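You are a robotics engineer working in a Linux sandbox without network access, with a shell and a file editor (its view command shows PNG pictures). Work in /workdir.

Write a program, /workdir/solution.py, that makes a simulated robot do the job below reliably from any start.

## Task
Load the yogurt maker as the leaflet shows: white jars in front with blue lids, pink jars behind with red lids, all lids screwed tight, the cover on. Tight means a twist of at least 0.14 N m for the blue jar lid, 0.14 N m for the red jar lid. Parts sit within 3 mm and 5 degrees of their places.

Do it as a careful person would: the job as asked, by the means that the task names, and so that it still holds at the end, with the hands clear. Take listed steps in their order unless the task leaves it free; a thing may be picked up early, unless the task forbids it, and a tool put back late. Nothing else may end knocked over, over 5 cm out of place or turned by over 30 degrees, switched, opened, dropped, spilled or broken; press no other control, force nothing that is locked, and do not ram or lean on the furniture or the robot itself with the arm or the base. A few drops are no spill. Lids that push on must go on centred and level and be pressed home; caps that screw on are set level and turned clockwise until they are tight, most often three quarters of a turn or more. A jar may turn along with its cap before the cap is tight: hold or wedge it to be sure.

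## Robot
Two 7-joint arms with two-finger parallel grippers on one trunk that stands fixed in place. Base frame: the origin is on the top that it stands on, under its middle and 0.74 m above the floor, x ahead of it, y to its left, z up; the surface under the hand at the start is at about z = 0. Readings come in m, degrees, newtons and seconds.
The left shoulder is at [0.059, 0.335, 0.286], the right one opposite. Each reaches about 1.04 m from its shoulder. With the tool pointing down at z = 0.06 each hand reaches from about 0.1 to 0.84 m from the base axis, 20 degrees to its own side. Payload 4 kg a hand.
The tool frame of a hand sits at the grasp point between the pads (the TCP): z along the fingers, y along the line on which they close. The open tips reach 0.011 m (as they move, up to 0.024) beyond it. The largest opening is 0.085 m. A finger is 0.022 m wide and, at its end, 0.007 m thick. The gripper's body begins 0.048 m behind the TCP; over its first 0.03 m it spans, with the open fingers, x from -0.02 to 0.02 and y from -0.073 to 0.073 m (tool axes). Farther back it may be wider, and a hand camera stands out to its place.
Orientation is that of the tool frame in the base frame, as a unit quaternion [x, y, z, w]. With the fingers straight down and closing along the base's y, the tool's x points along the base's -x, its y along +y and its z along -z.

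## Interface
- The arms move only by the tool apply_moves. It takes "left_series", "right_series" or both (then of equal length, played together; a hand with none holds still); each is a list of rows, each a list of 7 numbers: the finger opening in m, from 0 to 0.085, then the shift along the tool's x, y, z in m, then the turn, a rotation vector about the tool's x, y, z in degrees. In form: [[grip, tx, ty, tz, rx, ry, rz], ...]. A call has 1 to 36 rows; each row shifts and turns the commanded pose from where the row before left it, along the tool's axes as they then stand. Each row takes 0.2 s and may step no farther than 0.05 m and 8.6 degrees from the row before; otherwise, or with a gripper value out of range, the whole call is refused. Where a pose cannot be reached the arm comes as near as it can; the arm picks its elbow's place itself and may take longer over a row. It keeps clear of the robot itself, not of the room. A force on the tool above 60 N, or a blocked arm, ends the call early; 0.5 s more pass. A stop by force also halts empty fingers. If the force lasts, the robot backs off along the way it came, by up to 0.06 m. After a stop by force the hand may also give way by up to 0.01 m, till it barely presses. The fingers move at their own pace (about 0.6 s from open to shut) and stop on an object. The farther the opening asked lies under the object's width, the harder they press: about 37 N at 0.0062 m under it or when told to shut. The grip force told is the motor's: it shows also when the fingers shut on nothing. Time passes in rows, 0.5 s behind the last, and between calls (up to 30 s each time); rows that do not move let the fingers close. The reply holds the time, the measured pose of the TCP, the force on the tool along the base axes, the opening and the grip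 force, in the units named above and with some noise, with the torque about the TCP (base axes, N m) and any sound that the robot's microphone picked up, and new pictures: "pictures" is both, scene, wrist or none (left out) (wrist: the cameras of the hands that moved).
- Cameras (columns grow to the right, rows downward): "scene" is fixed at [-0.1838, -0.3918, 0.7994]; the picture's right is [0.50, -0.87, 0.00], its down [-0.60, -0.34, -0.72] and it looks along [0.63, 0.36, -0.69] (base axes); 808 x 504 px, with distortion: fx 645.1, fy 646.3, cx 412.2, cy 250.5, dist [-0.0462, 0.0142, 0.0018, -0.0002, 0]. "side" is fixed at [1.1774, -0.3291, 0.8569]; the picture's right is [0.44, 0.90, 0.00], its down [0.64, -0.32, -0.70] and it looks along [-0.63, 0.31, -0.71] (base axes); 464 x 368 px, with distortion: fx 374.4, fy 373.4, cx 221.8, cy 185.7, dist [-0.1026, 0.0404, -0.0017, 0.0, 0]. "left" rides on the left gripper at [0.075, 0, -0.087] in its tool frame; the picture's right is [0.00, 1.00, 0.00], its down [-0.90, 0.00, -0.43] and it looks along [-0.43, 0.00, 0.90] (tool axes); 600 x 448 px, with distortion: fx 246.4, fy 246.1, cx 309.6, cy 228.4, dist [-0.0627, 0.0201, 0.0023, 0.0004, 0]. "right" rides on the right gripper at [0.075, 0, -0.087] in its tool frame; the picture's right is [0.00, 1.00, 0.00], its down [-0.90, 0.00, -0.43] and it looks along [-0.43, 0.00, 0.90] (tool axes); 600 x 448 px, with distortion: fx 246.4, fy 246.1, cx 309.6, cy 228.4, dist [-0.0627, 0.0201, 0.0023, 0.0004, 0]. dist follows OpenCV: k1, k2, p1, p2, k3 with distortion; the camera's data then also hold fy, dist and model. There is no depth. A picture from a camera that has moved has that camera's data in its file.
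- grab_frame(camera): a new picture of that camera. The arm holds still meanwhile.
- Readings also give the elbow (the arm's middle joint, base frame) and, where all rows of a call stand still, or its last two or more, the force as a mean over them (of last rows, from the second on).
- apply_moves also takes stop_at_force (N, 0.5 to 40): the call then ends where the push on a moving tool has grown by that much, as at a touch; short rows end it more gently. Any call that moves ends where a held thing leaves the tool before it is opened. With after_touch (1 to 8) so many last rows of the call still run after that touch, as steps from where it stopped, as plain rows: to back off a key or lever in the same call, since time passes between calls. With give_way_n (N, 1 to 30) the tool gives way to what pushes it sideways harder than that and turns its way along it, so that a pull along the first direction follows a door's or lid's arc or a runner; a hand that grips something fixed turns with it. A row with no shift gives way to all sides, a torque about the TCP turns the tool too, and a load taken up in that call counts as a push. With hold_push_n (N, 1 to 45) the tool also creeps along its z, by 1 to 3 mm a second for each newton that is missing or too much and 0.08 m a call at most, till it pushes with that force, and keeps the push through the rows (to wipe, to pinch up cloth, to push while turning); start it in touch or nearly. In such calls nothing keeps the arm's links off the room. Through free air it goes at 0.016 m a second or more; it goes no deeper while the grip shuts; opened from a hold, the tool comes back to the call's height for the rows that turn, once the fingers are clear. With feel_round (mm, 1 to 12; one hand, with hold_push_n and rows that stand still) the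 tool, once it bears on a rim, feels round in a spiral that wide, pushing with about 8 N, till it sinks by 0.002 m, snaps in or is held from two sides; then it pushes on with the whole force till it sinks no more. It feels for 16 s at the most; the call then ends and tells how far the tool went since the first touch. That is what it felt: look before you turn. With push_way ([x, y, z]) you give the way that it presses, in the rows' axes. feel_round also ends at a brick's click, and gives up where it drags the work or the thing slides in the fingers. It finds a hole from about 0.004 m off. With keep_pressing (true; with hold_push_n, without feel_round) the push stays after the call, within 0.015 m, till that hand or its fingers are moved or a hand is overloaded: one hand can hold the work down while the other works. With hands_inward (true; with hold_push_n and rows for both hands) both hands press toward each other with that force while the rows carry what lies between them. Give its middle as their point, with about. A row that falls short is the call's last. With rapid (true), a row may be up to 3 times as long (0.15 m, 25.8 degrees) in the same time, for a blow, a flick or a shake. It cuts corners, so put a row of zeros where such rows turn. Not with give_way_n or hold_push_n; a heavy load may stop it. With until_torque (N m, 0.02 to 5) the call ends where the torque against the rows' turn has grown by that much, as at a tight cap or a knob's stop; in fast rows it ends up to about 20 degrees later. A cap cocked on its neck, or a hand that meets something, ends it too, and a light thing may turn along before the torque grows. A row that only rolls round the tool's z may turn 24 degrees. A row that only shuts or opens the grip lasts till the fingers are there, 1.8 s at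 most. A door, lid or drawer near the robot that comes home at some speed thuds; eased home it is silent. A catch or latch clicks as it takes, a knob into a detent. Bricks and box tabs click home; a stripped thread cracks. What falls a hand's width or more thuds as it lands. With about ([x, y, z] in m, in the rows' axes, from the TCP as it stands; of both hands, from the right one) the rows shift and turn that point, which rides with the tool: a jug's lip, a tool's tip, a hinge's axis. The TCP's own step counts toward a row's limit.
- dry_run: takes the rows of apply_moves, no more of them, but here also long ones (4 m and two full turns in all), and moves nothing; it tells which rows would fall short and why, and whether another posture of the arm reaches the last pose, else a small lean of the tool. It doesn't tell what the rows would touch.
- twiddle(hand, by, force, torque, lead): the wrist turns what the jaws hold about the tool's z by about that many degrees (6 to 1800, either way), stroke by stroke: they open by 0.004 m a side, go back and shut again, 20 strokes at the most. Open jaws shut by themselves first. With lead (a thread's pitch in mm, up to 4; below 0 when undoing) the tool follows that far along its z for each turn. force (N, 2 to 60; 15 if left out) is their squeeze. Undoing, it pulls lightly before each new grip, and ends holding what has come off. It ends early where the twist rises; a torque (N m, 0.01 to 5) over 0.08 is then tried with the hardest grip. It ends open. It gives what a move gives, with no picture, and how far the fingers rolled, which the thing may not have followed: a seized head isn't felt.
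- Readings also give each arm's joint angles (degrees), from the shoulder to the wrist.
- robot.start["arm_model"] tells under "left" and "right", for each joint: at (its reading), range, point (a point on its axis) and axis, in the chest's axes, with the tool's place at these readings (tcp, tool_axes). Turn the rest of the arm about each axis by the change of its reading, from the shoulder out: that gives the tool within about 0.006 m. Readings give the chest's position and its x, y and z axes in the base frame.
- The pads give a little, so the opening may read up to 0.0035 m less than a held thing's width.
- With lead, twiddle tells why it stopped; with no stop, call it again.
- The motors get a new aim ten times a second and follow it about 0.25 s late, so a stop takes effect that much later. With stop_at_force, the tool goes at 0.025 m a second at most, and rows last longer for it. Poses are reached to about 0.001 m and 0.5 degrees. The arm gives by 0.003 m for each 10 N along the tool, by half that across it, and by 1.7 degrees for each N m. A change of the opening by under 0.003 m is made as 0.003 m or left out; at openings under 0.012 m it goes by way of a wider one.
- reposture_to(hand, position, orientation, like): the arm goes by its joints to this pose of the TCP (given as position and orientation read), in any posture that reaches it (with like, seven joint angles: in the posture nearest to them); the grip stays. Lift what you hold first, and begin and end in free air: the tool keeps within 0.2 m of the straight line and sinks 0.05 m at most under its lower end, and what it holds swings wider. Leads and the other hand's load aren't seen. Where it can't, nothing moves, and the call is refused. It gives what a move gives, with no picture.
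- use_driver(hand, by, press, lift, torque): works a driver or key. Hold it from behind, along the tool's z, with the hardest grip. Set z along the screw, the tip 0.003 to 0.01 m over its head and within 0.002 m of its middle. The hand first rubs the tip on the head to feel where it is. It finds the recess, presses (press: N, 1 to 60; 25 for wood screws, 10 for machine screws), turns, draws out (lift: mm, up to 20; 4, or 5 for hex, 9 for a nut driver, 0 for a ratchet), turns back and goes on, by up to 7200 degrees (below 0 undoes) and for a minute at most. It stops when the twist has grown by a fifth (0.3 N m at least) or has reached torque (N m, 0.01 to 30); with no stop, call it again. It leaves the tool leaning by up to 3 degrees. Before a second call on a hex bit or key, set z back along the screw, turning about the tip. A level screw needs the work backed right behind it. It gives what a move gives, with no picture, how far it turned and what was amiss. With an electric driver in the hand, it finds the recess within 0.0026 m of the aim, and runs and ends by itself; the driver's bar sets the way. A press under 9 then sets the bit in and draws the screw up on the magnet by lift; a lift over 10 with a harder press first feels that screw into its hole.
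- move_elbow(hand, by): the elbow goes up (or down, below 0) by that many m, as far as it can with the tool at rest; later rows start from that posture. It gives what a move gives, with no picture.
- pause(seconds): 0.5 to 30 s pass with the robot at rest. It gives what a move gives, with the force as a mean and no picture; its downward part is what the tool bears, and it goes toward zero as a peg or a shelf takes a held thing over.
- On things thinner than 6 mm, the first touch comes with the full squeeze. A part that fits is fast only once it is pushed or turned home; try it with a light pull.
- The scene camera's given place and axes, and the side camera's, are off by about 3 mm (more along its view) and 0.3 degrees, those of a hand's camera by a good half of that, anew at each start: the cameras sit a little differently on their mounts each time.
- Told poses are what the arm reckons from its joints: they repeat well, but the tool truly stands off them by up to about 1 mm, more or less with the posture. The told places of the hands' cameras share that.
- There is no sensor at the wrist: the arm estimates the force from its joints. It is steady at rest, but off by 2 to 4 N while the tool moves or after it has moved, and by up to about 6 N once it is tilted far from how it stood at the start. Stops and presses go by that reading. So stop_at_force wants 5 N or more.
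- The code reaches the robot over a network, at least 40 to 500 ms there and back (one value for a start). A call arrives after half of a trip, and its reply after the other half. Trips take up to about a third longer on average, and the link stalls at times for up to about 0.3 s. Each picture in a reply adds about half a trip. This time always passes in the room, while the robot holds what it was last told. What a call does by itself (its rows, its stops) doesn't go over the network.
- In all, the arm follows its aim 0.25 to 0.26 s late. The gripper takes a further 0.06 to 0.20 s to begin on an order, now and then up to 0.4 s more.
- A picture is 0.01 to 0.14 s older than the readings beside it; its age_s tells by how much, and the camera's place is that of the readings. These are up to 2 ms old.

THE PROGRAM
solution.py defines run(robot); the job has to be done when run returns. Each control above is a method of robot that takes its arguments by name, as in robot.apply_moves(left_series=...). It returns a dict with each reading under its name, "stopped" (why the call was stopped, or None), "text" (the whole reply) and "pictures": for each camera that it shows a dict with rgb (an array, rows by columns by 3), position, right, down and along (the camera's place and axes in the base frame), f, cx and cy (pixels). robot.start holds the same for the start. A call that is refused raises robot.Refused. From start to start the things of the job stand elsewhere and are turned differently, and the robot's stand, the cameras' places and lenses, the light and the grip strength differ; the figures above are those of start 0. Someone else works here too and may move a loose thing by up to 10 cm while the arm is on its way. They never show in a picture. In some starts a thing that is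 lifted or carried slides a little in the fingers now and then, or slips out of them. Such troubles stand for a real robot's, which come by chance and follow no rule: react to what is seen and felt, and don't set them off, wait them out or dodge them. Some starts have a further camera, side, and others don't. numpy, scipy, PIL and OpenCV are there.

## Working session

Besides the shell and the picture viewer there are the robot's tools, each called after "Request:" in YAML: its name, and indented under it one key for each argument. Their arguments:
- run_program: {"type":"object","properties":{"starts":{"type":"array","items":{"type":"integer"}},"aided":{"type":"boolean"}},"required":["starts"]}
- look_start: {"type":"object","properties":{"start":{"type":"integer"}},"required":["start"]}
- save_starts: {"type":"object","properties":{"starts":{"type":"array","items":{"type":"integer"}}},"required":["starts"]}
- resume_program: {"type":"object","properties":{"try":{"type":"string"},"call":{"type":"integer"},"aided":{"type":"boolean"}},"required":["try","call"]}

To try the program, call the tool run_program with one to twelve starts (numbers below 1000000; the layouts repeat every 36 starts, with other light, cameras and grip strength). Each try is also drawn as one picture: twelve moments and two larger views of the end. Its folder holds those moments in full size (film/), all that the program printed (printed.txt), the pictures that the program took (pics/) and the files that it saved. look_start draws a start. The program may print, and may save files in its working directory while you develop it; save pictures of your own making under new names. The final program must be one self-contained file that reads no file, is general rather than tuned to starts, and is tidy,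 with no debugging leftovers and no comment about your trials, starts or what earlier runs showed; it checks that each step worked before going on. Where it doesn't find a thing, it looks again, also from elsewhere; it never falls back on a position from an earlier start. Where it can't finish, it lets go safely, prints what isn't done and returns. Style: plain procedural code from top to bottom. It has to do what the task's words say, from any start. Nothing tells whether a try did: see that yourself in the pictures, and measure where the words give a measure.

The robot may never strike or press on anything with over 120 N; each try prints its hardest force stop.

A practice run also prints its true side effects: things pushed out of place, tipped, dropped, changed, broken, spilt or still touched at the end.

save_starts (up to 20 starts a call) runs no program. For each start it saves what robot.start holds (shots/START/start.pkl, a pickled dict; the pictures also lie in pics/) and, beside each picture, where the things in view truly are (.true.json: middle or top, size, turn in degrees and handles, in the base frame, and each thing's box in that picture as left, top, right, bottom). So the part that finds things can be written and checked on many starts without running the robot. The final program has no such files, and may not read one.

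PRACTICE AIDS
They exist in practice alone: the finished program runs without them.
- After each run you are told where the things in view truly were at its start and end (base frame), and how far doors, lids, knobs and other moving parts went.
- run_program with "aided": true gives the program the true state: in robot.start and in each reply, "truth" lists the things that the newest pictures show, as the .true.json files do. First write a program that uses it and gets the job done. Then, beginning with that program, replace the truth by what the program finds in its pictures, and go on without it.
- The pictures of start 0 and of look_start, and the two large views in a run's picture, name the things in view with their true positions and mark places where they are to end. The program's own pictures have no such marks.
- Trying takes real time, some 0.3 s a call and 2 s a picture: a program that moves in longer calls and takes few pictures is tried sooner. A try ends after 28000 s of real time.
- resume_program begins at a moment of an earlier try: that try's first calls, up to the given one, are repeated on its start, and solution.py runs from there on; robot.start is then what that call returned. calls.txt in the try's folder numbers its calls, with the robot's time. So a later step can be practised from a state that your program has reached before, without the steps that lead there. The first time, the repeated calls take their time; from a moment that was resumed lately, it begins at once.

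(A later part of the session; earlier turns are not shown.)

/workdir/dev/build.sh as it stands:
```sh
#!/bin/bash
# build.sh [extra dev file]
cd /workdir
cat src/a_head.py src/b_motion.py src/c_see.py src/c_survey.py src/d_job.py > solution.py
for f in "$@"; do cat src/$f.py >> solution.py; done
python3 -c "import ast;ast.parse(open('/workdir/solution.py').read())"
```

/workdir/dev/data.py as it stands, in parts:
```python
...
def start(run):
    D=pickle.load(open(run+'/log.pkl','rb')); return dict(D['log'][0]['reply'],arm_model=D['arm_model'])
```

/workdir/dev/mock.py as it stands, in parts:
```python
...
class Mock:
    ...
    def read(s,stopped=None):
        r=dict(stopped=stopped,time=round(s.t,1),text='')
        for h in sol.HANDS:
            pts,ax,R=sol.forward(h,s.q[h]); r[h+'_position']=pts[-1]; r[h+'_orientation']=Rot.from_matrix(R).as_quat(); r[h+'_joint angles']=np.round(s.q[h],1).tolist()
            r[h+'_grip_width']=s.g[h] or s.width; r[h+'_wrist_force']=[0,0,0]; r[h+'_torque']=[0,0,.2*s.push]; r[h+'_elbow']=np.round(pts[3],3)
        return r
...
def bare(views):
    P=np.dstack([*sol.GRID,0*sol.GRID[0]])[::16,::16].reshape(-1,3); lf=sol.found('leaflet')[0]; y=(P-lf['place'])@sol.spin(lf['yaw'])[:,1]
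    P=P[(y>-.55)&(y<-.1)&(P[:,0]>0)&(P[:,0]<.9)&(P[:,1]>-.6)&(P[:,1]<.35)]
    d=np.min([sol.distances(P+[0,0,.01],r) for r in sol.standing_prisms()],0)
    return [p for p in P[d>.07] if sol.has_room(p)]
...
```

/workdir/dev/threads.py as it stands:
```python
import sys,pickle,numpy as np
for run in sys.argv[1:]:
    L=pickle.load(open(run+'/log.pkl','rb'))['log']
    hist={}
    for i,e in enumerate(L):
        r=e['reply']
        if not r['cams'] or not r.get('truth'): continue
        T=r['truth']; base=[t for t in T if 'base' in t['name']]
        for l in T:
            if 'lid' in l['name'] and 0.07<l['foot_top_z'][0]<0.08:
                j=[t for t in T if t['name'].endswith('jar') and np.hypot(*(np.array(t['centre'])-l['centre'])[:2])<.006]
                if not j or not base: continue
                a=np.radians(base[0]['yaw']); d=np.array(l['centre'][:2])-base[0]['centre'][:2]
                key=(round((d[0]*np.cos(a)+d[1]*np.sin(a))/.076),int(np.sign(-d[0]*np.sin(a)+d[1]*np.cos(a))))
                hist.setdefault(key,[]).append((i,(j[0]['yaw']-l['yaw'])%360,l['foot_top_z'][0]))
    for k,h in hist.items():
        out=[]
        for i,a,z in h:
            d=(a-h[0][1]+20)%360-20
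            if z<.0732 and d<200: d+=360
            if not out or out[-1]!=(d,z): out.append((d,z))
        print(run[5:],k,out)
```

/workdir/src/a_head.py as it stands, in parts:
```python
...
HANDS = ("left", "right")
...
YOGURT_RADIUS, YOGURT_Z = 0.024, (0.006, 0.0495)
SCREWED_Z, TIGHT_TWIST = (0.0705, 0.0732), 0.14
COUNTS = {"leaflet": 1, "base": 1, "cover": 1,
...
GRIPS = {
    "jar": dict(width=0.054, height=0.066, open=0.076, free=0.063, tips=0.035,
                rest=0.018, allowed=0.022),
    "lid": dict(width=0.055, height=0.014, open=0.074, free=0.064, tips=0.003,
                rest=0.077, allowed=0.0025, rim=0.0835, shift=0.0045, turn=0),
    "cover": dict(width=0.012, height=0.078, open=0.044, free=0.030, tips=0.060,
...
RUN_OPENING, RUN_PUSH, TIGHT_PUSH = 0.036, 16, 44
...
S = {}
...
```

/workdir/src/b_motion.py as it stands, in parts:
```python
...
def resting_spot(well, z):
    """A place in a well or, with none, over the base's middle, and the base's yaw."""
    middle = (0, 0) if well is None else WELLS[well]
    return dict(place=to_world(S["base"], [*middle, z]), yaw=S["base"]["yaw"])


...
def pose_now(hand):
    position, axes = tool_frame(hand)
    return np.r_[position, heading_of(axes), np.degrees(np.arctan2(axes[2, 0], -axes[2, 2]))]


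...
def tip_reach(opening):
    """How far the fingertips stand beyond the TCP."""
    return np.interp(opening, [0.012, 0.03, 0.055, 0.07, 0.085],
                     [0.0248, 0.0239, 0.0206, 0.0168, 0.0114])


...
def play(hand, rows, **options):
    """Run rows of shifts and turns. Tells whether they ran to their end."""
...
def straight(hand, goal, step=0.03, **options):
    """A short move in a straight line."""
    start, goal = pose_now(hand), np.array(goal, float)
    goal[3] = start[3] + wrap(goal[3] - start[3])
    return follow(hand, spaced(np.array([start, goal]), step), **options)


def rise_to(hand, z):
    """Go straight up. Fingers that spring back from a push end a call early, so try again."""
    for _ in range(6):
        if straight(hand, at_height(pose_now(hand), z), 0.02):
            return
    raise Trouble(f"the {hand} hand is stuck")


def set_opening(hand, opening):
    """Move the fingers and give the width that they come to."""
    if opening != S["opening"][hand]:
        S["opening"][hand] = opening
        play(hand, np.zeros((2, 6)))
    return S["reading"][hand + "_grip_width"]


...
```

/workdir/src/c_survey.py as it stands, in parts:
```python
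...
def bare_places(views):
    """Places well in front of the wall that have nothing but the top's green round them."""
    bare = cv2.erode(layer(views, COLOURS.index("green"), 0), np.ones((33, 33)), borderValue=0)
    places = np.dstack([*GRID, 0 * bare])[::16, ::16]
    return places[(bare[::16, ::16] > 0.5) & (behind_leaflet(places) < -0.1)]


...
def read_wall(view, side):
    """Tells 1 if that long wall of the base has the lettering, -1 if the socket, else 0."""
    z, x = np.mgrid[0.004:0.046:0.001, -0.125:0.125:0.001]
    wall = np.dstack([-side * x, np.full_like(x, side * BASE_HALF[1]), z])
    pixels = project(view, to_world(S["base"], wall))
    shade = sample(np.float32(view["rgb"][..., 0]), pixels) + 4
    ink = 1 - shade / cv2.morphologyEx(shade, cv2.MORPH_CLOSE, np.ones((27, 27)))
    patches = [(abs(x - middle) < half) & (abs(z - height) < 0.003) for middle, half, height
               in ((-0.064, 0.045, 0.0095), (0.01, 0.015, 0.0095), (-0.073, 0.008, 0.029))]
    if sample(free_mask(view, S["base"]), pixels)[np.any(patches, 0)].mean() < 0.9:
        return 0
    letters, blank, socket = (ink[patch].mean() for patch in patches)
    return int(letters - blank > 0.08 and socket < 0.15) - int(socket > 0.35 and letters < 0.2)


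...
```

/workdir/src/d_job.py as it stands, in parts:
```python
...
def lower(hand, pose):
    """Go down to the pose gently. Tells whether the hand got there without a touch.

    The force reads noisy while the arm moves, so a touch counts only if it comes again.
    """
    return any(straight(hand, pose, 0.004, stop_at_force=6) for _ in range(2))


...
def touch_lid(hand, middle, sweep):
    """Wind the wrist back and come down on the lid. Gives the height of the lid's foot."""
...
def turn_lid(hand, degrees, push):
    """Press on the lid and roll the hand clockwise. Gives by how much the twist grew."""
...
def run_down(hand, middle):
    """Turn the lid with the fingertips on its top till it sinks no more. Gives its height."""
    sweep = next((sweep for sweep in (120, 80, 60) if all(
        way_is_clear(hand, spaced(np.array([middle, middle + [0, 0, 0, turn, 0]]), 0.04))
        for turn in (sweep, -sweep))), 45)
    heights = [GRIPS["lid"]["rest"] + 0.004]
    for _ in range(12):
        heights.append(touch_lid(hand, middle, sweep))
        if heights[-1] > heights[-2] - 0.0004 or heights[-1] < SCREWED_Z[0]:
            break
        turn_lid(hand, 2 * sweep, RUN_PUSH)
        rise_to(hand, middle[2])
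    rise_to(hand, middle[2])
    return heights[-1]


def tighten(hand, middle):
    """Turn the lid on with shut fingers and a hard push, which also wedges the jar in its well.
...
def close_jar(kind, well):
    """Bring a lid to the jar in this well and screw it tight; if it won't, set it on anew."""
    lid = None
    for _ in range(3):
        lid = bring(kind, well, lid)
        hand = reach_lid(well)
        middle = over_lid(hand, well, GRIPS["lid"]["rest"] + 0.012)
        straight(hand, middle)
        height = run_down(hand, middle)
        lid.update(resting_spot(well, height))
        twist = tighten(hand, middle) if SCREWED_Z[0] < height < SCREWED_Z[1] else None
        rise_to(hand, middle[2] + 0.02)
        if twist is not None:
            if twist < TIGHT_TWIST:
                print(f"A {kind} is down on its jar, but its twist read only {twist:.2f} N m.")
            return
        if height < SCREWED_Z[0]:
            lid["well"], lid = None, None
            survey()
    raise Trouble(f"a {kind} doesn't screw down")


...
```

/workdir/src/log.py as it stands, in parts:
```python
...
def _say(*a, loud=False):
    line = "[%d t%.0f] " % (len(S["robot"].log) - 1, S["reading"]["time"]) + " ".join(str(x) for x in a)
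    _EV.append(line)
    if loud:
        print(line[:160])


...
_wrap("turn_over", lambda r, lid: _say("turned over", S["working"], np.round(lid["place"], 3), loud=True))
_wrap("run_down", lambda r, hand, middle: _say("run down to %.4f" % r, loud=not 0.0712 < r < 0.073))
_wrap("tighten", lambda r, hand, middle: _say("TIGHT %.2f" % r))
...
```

```bash
cd /workdir; cat > dev/sum.sh <<'E'
#!/bin/bash
# per run: lids (strokes, height, twist/n), feel events
for r in "$@"; do echo -n "$(basename $r): "; awk '/ turn /{ if($6==16) n++; else {m++; s+=$10}} /run down to/{h=$6} /TIGHT/{printf "%d|%s|%.2f/%d ", n,substr(h,4),s/m,m; n=0;m=0;s=0} /FEEL/{f=f" "$4 ":" substr(($4=="cover")?$6:$7,4)} END{print " feel" f}' $r/events.txt; done
E
chmod +x dev/sum.sh; dev/sum.sh runs/027_*; ev(){ awk -v a=$2 -v b=$3 '{n=substr($1,2)+0; if(n>=a&&n<=b) print}' runs/$1/events.txt | cut -c1-140; }; ev 027_start14 674 725; ev 027_start14 205 255; python3 dev/threads.py runs/027_* | awk '{printf "%s ", $0; if(NR%6==0) print ""}' | sed 's/027_start[0-9]* ([-0-9, ]*)//g'
```

```text
027_start1: 3|729|0.31/3 3|722|0.26/3 3|720|0.17/3 3|727|0.33/3 3|722|0.26/3 4|720|0.29/3  feel red:768 cover:453
027_start12: 4|722|0.15/5 3|718|0.18/3 3|720|0.21/3 3|723|0.19/3 3|722|0.24/3 3|720|0.22/3  feel blue:762
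027_start14: 3|712|0.21/4 3|714|0.15/4 3|727|0.19/3 3|713|0.23/3 3|732|0.22/3 3|715|0.15/3  feel red:770 red:770 blue:767 cover:461
027_start30: 3|722|0.24/3 3|722|0.17/3 3|721|0.24/3 3|721|0.19/3 3|727|0.16/5 3|722|0.23/3  feel blue:762 cover:450
[677 t1414] lower False foot 0.0770 0.0548 [-0.1, -1.1, 0.8]
[679 t1416] PUT True blue lid 1 off [0. 0.] yaw 0.0
[681 t1418] confirm base True q0.58 [ 0.4514 -0.1589  0.    ] err [-1.6  1.1  0. ] yaw 0.2
[687 t1435] turn left 240 16 touch 0.0779 twist 0.18 [-2.1, -0.9, 16.8] 0.0364
[693 t1455] turn left 240 16 touch 0.0753 twist 0.19 [-1.8, 0.1, 17.0] 0.0364
[699 t1474] turn left 240 16 touch 0.0732 twist 0.11 [0.3, 0.4, 14.7] 0.0364
[705 t1487] run down to 0.0732
[711 t1498] turn left 30 44 touch 0.0720 twist 0.13 [-8.6, 10.4, 43.6] 0.0
[717 t1507] turn left 30 44 touch 0.0721 twist 0.24 [-9.8, 8.5, 43.3] 0.0
[723 t1515] turn left 30 44 touch 0.0720 twist 0.28 [-9.1, 6.5, 42.8] 0.0
[724 t1516] TIGHT 0.22
[206 t438] lower True foot 0.0838 0.0544 [0.2, -0.5, 6.8]
[210 t442] lower False foot 0.0832 0.0544 [-0.1, -1.4, 0.3]
[211 t460] FEEL red lid foot 0.0770 ['[-0.0018, -0.0025, -0.0001]'] 
[213 t462] PUT True red lid 5 off [0. 0.] yaw 0.0
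[215 t464] confirm base True q0.91 [ 0.4531 -0.1605  0.    ] err [ 0.1 -0.5  0. ] yaw 0.1
[221 t481] turn right 240 16 touch 0.0759 twist 0.09 [-5.4, -5.7, 17.6] 0.0332
[228 t501] turn right 240 16 touch 0.0733 twist 0.27 [-5.1, -2.5, 17.1] 0.0332
[235 t522] turn right 240 16 touch 0.0712 twist 0.21 [-3.7, -7.0, 15.0] 0.0328
[241 t535] run down to 0.0712
[247 t546] turn right 30 44 touch 0.0709 twist 0.35 [-8.1, -4.1, 41.7] 0.0
[253 t555] turn right 30 44 touch 0.0708 twist -0.09 [-8.3, -5.0, 41.7] 0.0
 [(0.0, 0.077), (450.0, 0.072)]  [(0.0, 0.077), (451.0, 0.072)]  [(0.0, 0.077), (449.0, 0.072)]  [(0.0, 0.077), (449.0, 0.072)]  [(0.0, 0.077), (450.0, 0.072)]  [(0.0, 0.077), (450.0, 0.072)] 
 [(0.0, 0.077), (450.0, 0.072), (451.0, 0.072)]  [(0.0, 0.077), (450.0, 0.072)]  [(0.0, 0.077), (450.0, 0.072)]  [(0.0, 0.077), (449.0, 0.072)]  [(0.0, 0.077), (450.0, 0.072), (451.0, 0.072)]  [(0.0, 0.077), (450.0, 0.072)] 
 [(0.0, 0.077), (437.0, 0.072)]  [(0.0, 0.077), (450.0, 0.072)]  [(0.0, 0.077), (449.0, 0.072)]  [(0.0, 0.077), (451.0, 0.072)]  [(0.0, 0.077), (450.0, 0.072)]  [(0.0, 0.077), (450.0, 0.072)] 
 [(0.0, 0.077), (449.0, 0.072)]  [(0.0, 0.077), (450.0, 0.072)]  [(0.0, 0.077), (451.0, 0.072)]  [(0.0, 0.077), (450.0, 0.072)]  [(0.0, 0.077), (445.0, 0.072)]  [(0.0, 0.077), (450.0, 0.072)] 
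```

```bash
cd /workdir; cat > src/probe3.py <<'E'


def run(robot):
    S.clear()
    S.update(robot=robot, reading=robot.start, things=[], held=None, working=None,
             opening={hand: 0.036 for hand in HANDS}, lag={hand: np.zeros(6) for hand in HANDS})
    hand = min(HANDS, key=lambda h: robot.start[h + "_position"][2])
    middle = pose_now(hand); middle[4] = 0
    def jar():
        T = robot.grab_frame(camera=hand)["truth"]
        return np.array([min([t for t in T if t["name"].endswith(n)], key=lambda t: np.hypot(*(middle[:2] - t["centre"][:2])))["yaw"] for n in ("jar", "lid")])
    middle[2] = 0.0125 + 0.077 + 0.014 + tip_reach(0.036)
    straight(hand, middle)
    for label, opening, push, n in (("air", 0, 0, 10), ("run", 0, 44, 14), ("mix", 0, 44, 3), ("tight", 0, 44, 14), ("air", 0, 0, 10), ("wide29", 0.036, 29, 8), ("wide36", 0.03, 36, 8)):
        set_opening(hand, opening)
        a = jar(); out = []
        for k in range(n):
            straight(hand, middle)
            straight(hand, middle + [0, 0, 0, 15, 0])
            lower(hand, middle + [0, 0, -0.026 if push else -0.008, 15, 0])
            pre = S["reading"][hand + "_torque"][2]
            opt = dict(hold_push_n=push) if push else {}
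            play(hand, np.vstack([np.zeros((4, 6)), np.tile([0, 0, 0, 0, 0, 7.5], (4, 1))]), **opt); r = S["reading"]
            out.append([pre, r[hand + "_torque"][2], r[hand + "_grip_width"] * 1e3, middle[3] + 15 - pose_now(hand)[3]])
            rise_to(hand, middle[2])
        b = jar(); out = np.array(out)
        print(label, ((a - b + 30) % 360 - 30).tolist(), np.round(out.mean(0), 2).tolist(), np.round(out.std(0)[:2], 2))
E
dev/build.sh probe3; for r in 12 14 30; do grep -B1 " turn " runs/027_start$r/events.txt | grep "confirm base" | head -2 | cut -c1-60; done
```

```text
[245 t494] confirm base True q0.86 [0.5839 0.06   0.    ] er
[330 t671] confirm base True q0.85 [0.5854 0.0599 0.    ] er
[215 t464] confirm base True q0.91 [ 0.4531 -0.1605  0.    ]
[287 t601] confirm base True q0.80 [ 0.4532 -0.1603  0.    ]
[201 t436] confirm base True q0.83 [ 0.3996 -0.2689  0.    ]
[268 t573] confirm base True q0.85 [ 0.3993 -0.2683  0.    ]
```

Request:
resume_program:
  try: "027_start14"
  call: 214
  aided: true

```text
start 14: the program ran to its end; ended at 1006 s after 416 calls; force stops 0; side effects: none; picture: runs/029_start14/film.png
truly, at the start (base frame, m): yogurt maker base middle [0.453, -0.16, 0.027], turned -41.0 degrees; white yogurt jar middle [0.226, -0.12, 0.033], turned -54.0 degrees; white yogurt jar middle [0.26, 0.03, 0.033], turned -25.0 degrees; white yogurt jar middle [0.102, 0.052, 0.033], turned -15.0 degrees; pink yogurt jar middle [0.347, 0.0, 0.033], turned -49.0 degrees; pink yogurt jar middle [0.126, -0.136, 0.033], turned -26.0 degrees; pink yogurt jar middle [0.177, 0.113, 0.033], turned -63.0 degrees; clear cover middle [0.696, -0.377, 0.039], turned -43.0 degrees; blue jar lid middle [0.245, -0.21, 0.007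], turned -40.0 degrees; blue jar lid middle [0.376, -0.332, 0.007], turned -39.0 degrees; blue jar lid middle [0.347, -0.442, 0.007], turned -15.0 degrees; red jar lid middle [0.323, -0.252, 0.007], turned -41.0 degrees; red jar lid middle [0.491, -0.422, 0.007], turned -36.0 degrees; red jar lid middle [0.61, -0.533, 0.007], turned -11.0 degrees; yogurt maker leaflet middle [0.584, 0.068, 0.133], turned -53.0 degrees
truly, at the end (base frame, m): yogurt maker base middle [0.454, -0.16, 0.027], turned -41.0 degrees; white yogurt jar middle [0.226, -0.12, 0.033], turned -54.0 degrees; white yogurt jar middle [0.26, 0.03, 0.033], turned -25.0 degrees; white yogurt jar middle [0.102, 0.052, 0.033], turned -15.0 degrees; pink yogurt jar middle [0.478, -0.13, 0.051], turned -37.0 degrees; pink yogurt jar middle [0.42, -0.082, 0.051], turned -22.0 degrees; pink yogurt jar middle [0.537, -0.18, 0.051], turned -84.0 degrees; clear cover middle [0.696, -0.377, 0.039], turned -43.0 degrees; blue jar lid middle [0.245, -0.21, 0.007], turned -40.0 degrees; blue jar lid middle [0.376, -0.332, 0.007], turned -39.0 degrees; blue jar lid middle [0.347, -0.442, 0.007], turned -15.0 degrees; red jar lid middle [0.323, -0.252, 0.007], turned -41.0 degrees; red jar lid middle [0.559, -0.426, 0.007], turned -38.0 degrees; red jar lid middle [0.537, -0.18, 0.079], turned -104.0 degrees; yogurt maker leaflet middle [0.584, 0.068, 0.133], turned -53.0 degrees
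air [0.0, 0.0] [0.03, -0.02, 0.0, 30.1] [0.1  0.08]
run [-17.0, 317.0] [0.05, 0.02, 0.0, 29.9] [0.06 0.1 ]
mix [-5.0, 73.0] [0.16, 0.04, 0.0, 29.85] [0.03 0.01]
tight [6.0, 32.0] [0.04, 0.24, 0.0, 29.49] [0.09 0.08]
air [0.0, -1.0] [0.08, -0.03, 0.0, 30.08] [0.12 0.1 ]
wide29 [194.0, 194.0] [0.06, 0.25, 34.1, 29.62] [0.09 0.1 ]
wide36 [186.0, 187.0] [0.08, 0.33, 27.75, 29.31] [0.06 0.11]
```

Request:
resume_program:
  try: "027_start12"
  call: 244
  aided: true

```text
start 12: the program ran to its end; ended at 1057 s after 412 calls; force stops 0; side effects: none; picture: runs/030_start12/film.png
truly, at the start (base frame, m): yogurt maker base middle [0.584, 0.059, 0.027], turned -5.0 degrees; white yogurt jar middle [0.396, -0.076, 0.033], turned 6.0 degrees; white yogurt jar middle [0.321, 0.093, 0.033], turned -17.0 degrees; white yogurt jar middle [0.216, -0.102, 0.033], turned -23.0 degrees; pink yogurt jar middle [0.398, 0.071, 0.033], turned -3.0 degrees; pink yogurt jar middle [0.314, -0.099, 0.033], turned -1.0 degrees; pink yogurt jar middle [0.22, -0.013, 0.033], turned -8.0 degrees; clear cover middle [0.902, 0.082, 0.039], turned 166.0 degrees; blue jar lid middle [0.488, -0.118, 0.007], turned 1.0 degrees; blue jar lid middle [0.67, -0.121, 0.007], turned 12.0 degrees; blue jar lid middle [0.823, -0.147, 0.007], turned 14.0 degrees; red jar lid middle [0.567, -0.102, 0.007], turned 19.0 degrees; red jar lid middle [0.745, -0.095, 0.007], turned 0.0 degrees; red jar lid middle [0.945, -0.073, 0.007], turned -4.0 degrees; yogurt maker leaflet middle [0.542, 0.321, 0.133], turned 2.0 degrees
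truly, at the end (base frame, m): yogurt maker base middle [0.585, 0.058, 0.027], turned -5.0 degrees; white yogurt jar middle [0.396, -0.076, 0.033], turned 6.0 degrees; white yogurt jar middle [0.321, 0.093, 0.033], turned -17.0 degrees; white yogurt jar middle [0.216, -0.102, 0.033], turned -23.0 degrees; pink yogurt jar middle [0.665, 0.09, 0.051], turned 146.0 degrees; pink yogurt jar middle [0.59, 0.097, 0.051], turned 16.0 degrees; pink yogurt jar middle [0.514, 0.104, 0.051], turned 53.0 degrees; clear cover middle [0.902, 0.082, 0.039], turned 166.0 degrees; blue jar lid middle [0.488, -0.118, 0.007], turned 1.0 degrees; blue jar lid middle [0.67, -0.121, 0.007], turned 12.0 degrees; blue jar lid middle [0.823, -0.147, 0.007], turned 14.0 degrees; red jar lid middle [0.665, 0.09, 0.079], turned 159.0 degrees; red jar lid middle [0.745, -0.095, 0.007], turned 0.0 degrees; red jar lid middle [0.945, -0.073, 0.007], turned -4.0 degrees; yogurt maker leaflet middle [0.542, 0.321, 0.133], turned 2.0 degrees
air [0.0, 0.0] [0.23, 0.17, 0.0, 30.07] [0.06 0.06]
run [-20.0, 189.0] [0.16, 0.1, 0.0, 29.86] [0.09 0.08]
mix [-5.0, 47.0] [0.2, 0.19, 0.0, 29.73] [0.15 0.02]
tight [328.0, 158.0] [0.19, 0.22, 0.0, 29.75] [0.1  0.11]
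air [0.0, -1.0] [0.2, 0.17, 0.0, 29.99] [0.09 0.12]
wide29 [170.0, 170.0] [0.11, 0.13, 37.5, 29.78] [0.05 0.06]
wide36 [113.0, 113.0] [0.21, 0.22, 34.8, 29.79] [0.09 0.11]
```

```bash
cd /workdir; python3 - <<'E'
def sub(f,a,b,n=1):
    t=open(f).read(); assert t.count(a)>=1,(f,a); open(f,'w').write(t.replace(a,b) if n==0 else t.replace(a,b,n))
sub('src/a_head.py','SCREWED_Z, TIGHT_TWIST = (0.0705, 0.0732), 0.14','SCREWED_Z, TIGHT_TWIST = 0.074, 0.14')
f='src/d_job.py'
sub(f,'''    """Turn the lid with the fingertips on its top till it sinks no more. Gives its height."""''','''    """Turn the lid with the fingertips on its top till it sinks no more.

    Gives the height of its foot before and after.
    """''')
sub(f,'''    heights = [GRIPS["lid"]["rest"] + 0.004]
    for _ in range(12):
        heights.append(touch_lid(hand, middle, sweep))
        if heights[-1] > heights[-2] - 0.0004 or heights[-1] < SCREWED_Z[0]:
            break
        turn_lid(hand, 2 * sweep, RUN_PUSH)
        rise_to(hand, middle[2])
    rise_to(hand, middle[2])
    return heights[-1]
''','''    heights = [touch_lid(hand, middle, sweep)]
    sinking = SCREWED_Z < heights[0] < GRIPS["lid"]["rest"] + 0.004
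    while sinking:
        turn_lid(hand, 2 * sweep, RUN_PUSH)
        rise_to(hand, middle[2])
        heights.append(touch_lid(hand, middle, sweep))
        sinking = heights[-1] < heights[-2] - 0.0004
    rise_to(hand, middle[2])
    return heights[0], heights[-1]
''')
sub(f,'''        height = run_down(hand, middle)
        lid.update(resting_spot(well, height))
        twist = tighten(hand, middle) if SCREWED_Z[0] < height < SCREWED_Z[1] else None
''','''        before, after = run_down(hand, middle)
        lid.update(resting_spot(well, after))
        twist = tighten(hand, middle) if after < min(before - 0.003, SCREWED_Z) else None
''')
sub(f,'if height < SCREWED_Z[0]:','if before < SCREWED_Z:')
sub('src/log.py','_say("run down to %.4f" % r, loud=not 0.0712 < r < 0.073)','_say("run down to %.4f from %.4f" % r[::-1], loud=not 0.0042 < r[0] - r[1] < 0.0057)')
sub('src/c_survey.py','np.ones((33, 33))','np.ones((27, 27))')
sub('src/c_survey.py','[::16, ::16]','[::13, ::13]',0)
sub('dev/mock.py','[::16,::16]','[::13,::13]'); sub('dev/mock.py','d>.07','d>.05')
E
dev/build.sh log; grep -n "def bare_places" -A6 src/c_survey.py; python3 dev/mock.py 3 17 | cut -c1-250
```

```text
9:def bare_places(views):
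10-    """Places well in front of the wall that have nothing but the top's green round them."""
11-    bare = cv2.erode(layer(views, COLOURS.index("green"), 0), np.ones((27, 27)), borderValue=0)
12-    places = np.dstack([*GRID, 0 * bare])[::13, ::13]
13-    return places[(bare[::13, ::13] > 0.5) & (behind_leaflet(places) < -0.1)]
14-
15-
3 cpu 6 sim 1058 calls 461 pics 58 rep 13 el 4 l0:3 l0:2 l0:4 l0:0 r15:3 r30:4 r15:4 r0:3 r0:5 r15:2 l0:1 r0:2 l45:9  
17 cpu 7 sim 1078 calls 465 pics 58 rep 17 el 2 r0:3 r0:2 r0:3 r0:1 l0:2 r-15:4 r0:2 r0:3 r0:4 l15:4 l0:3 l30:5 r0:2  
```

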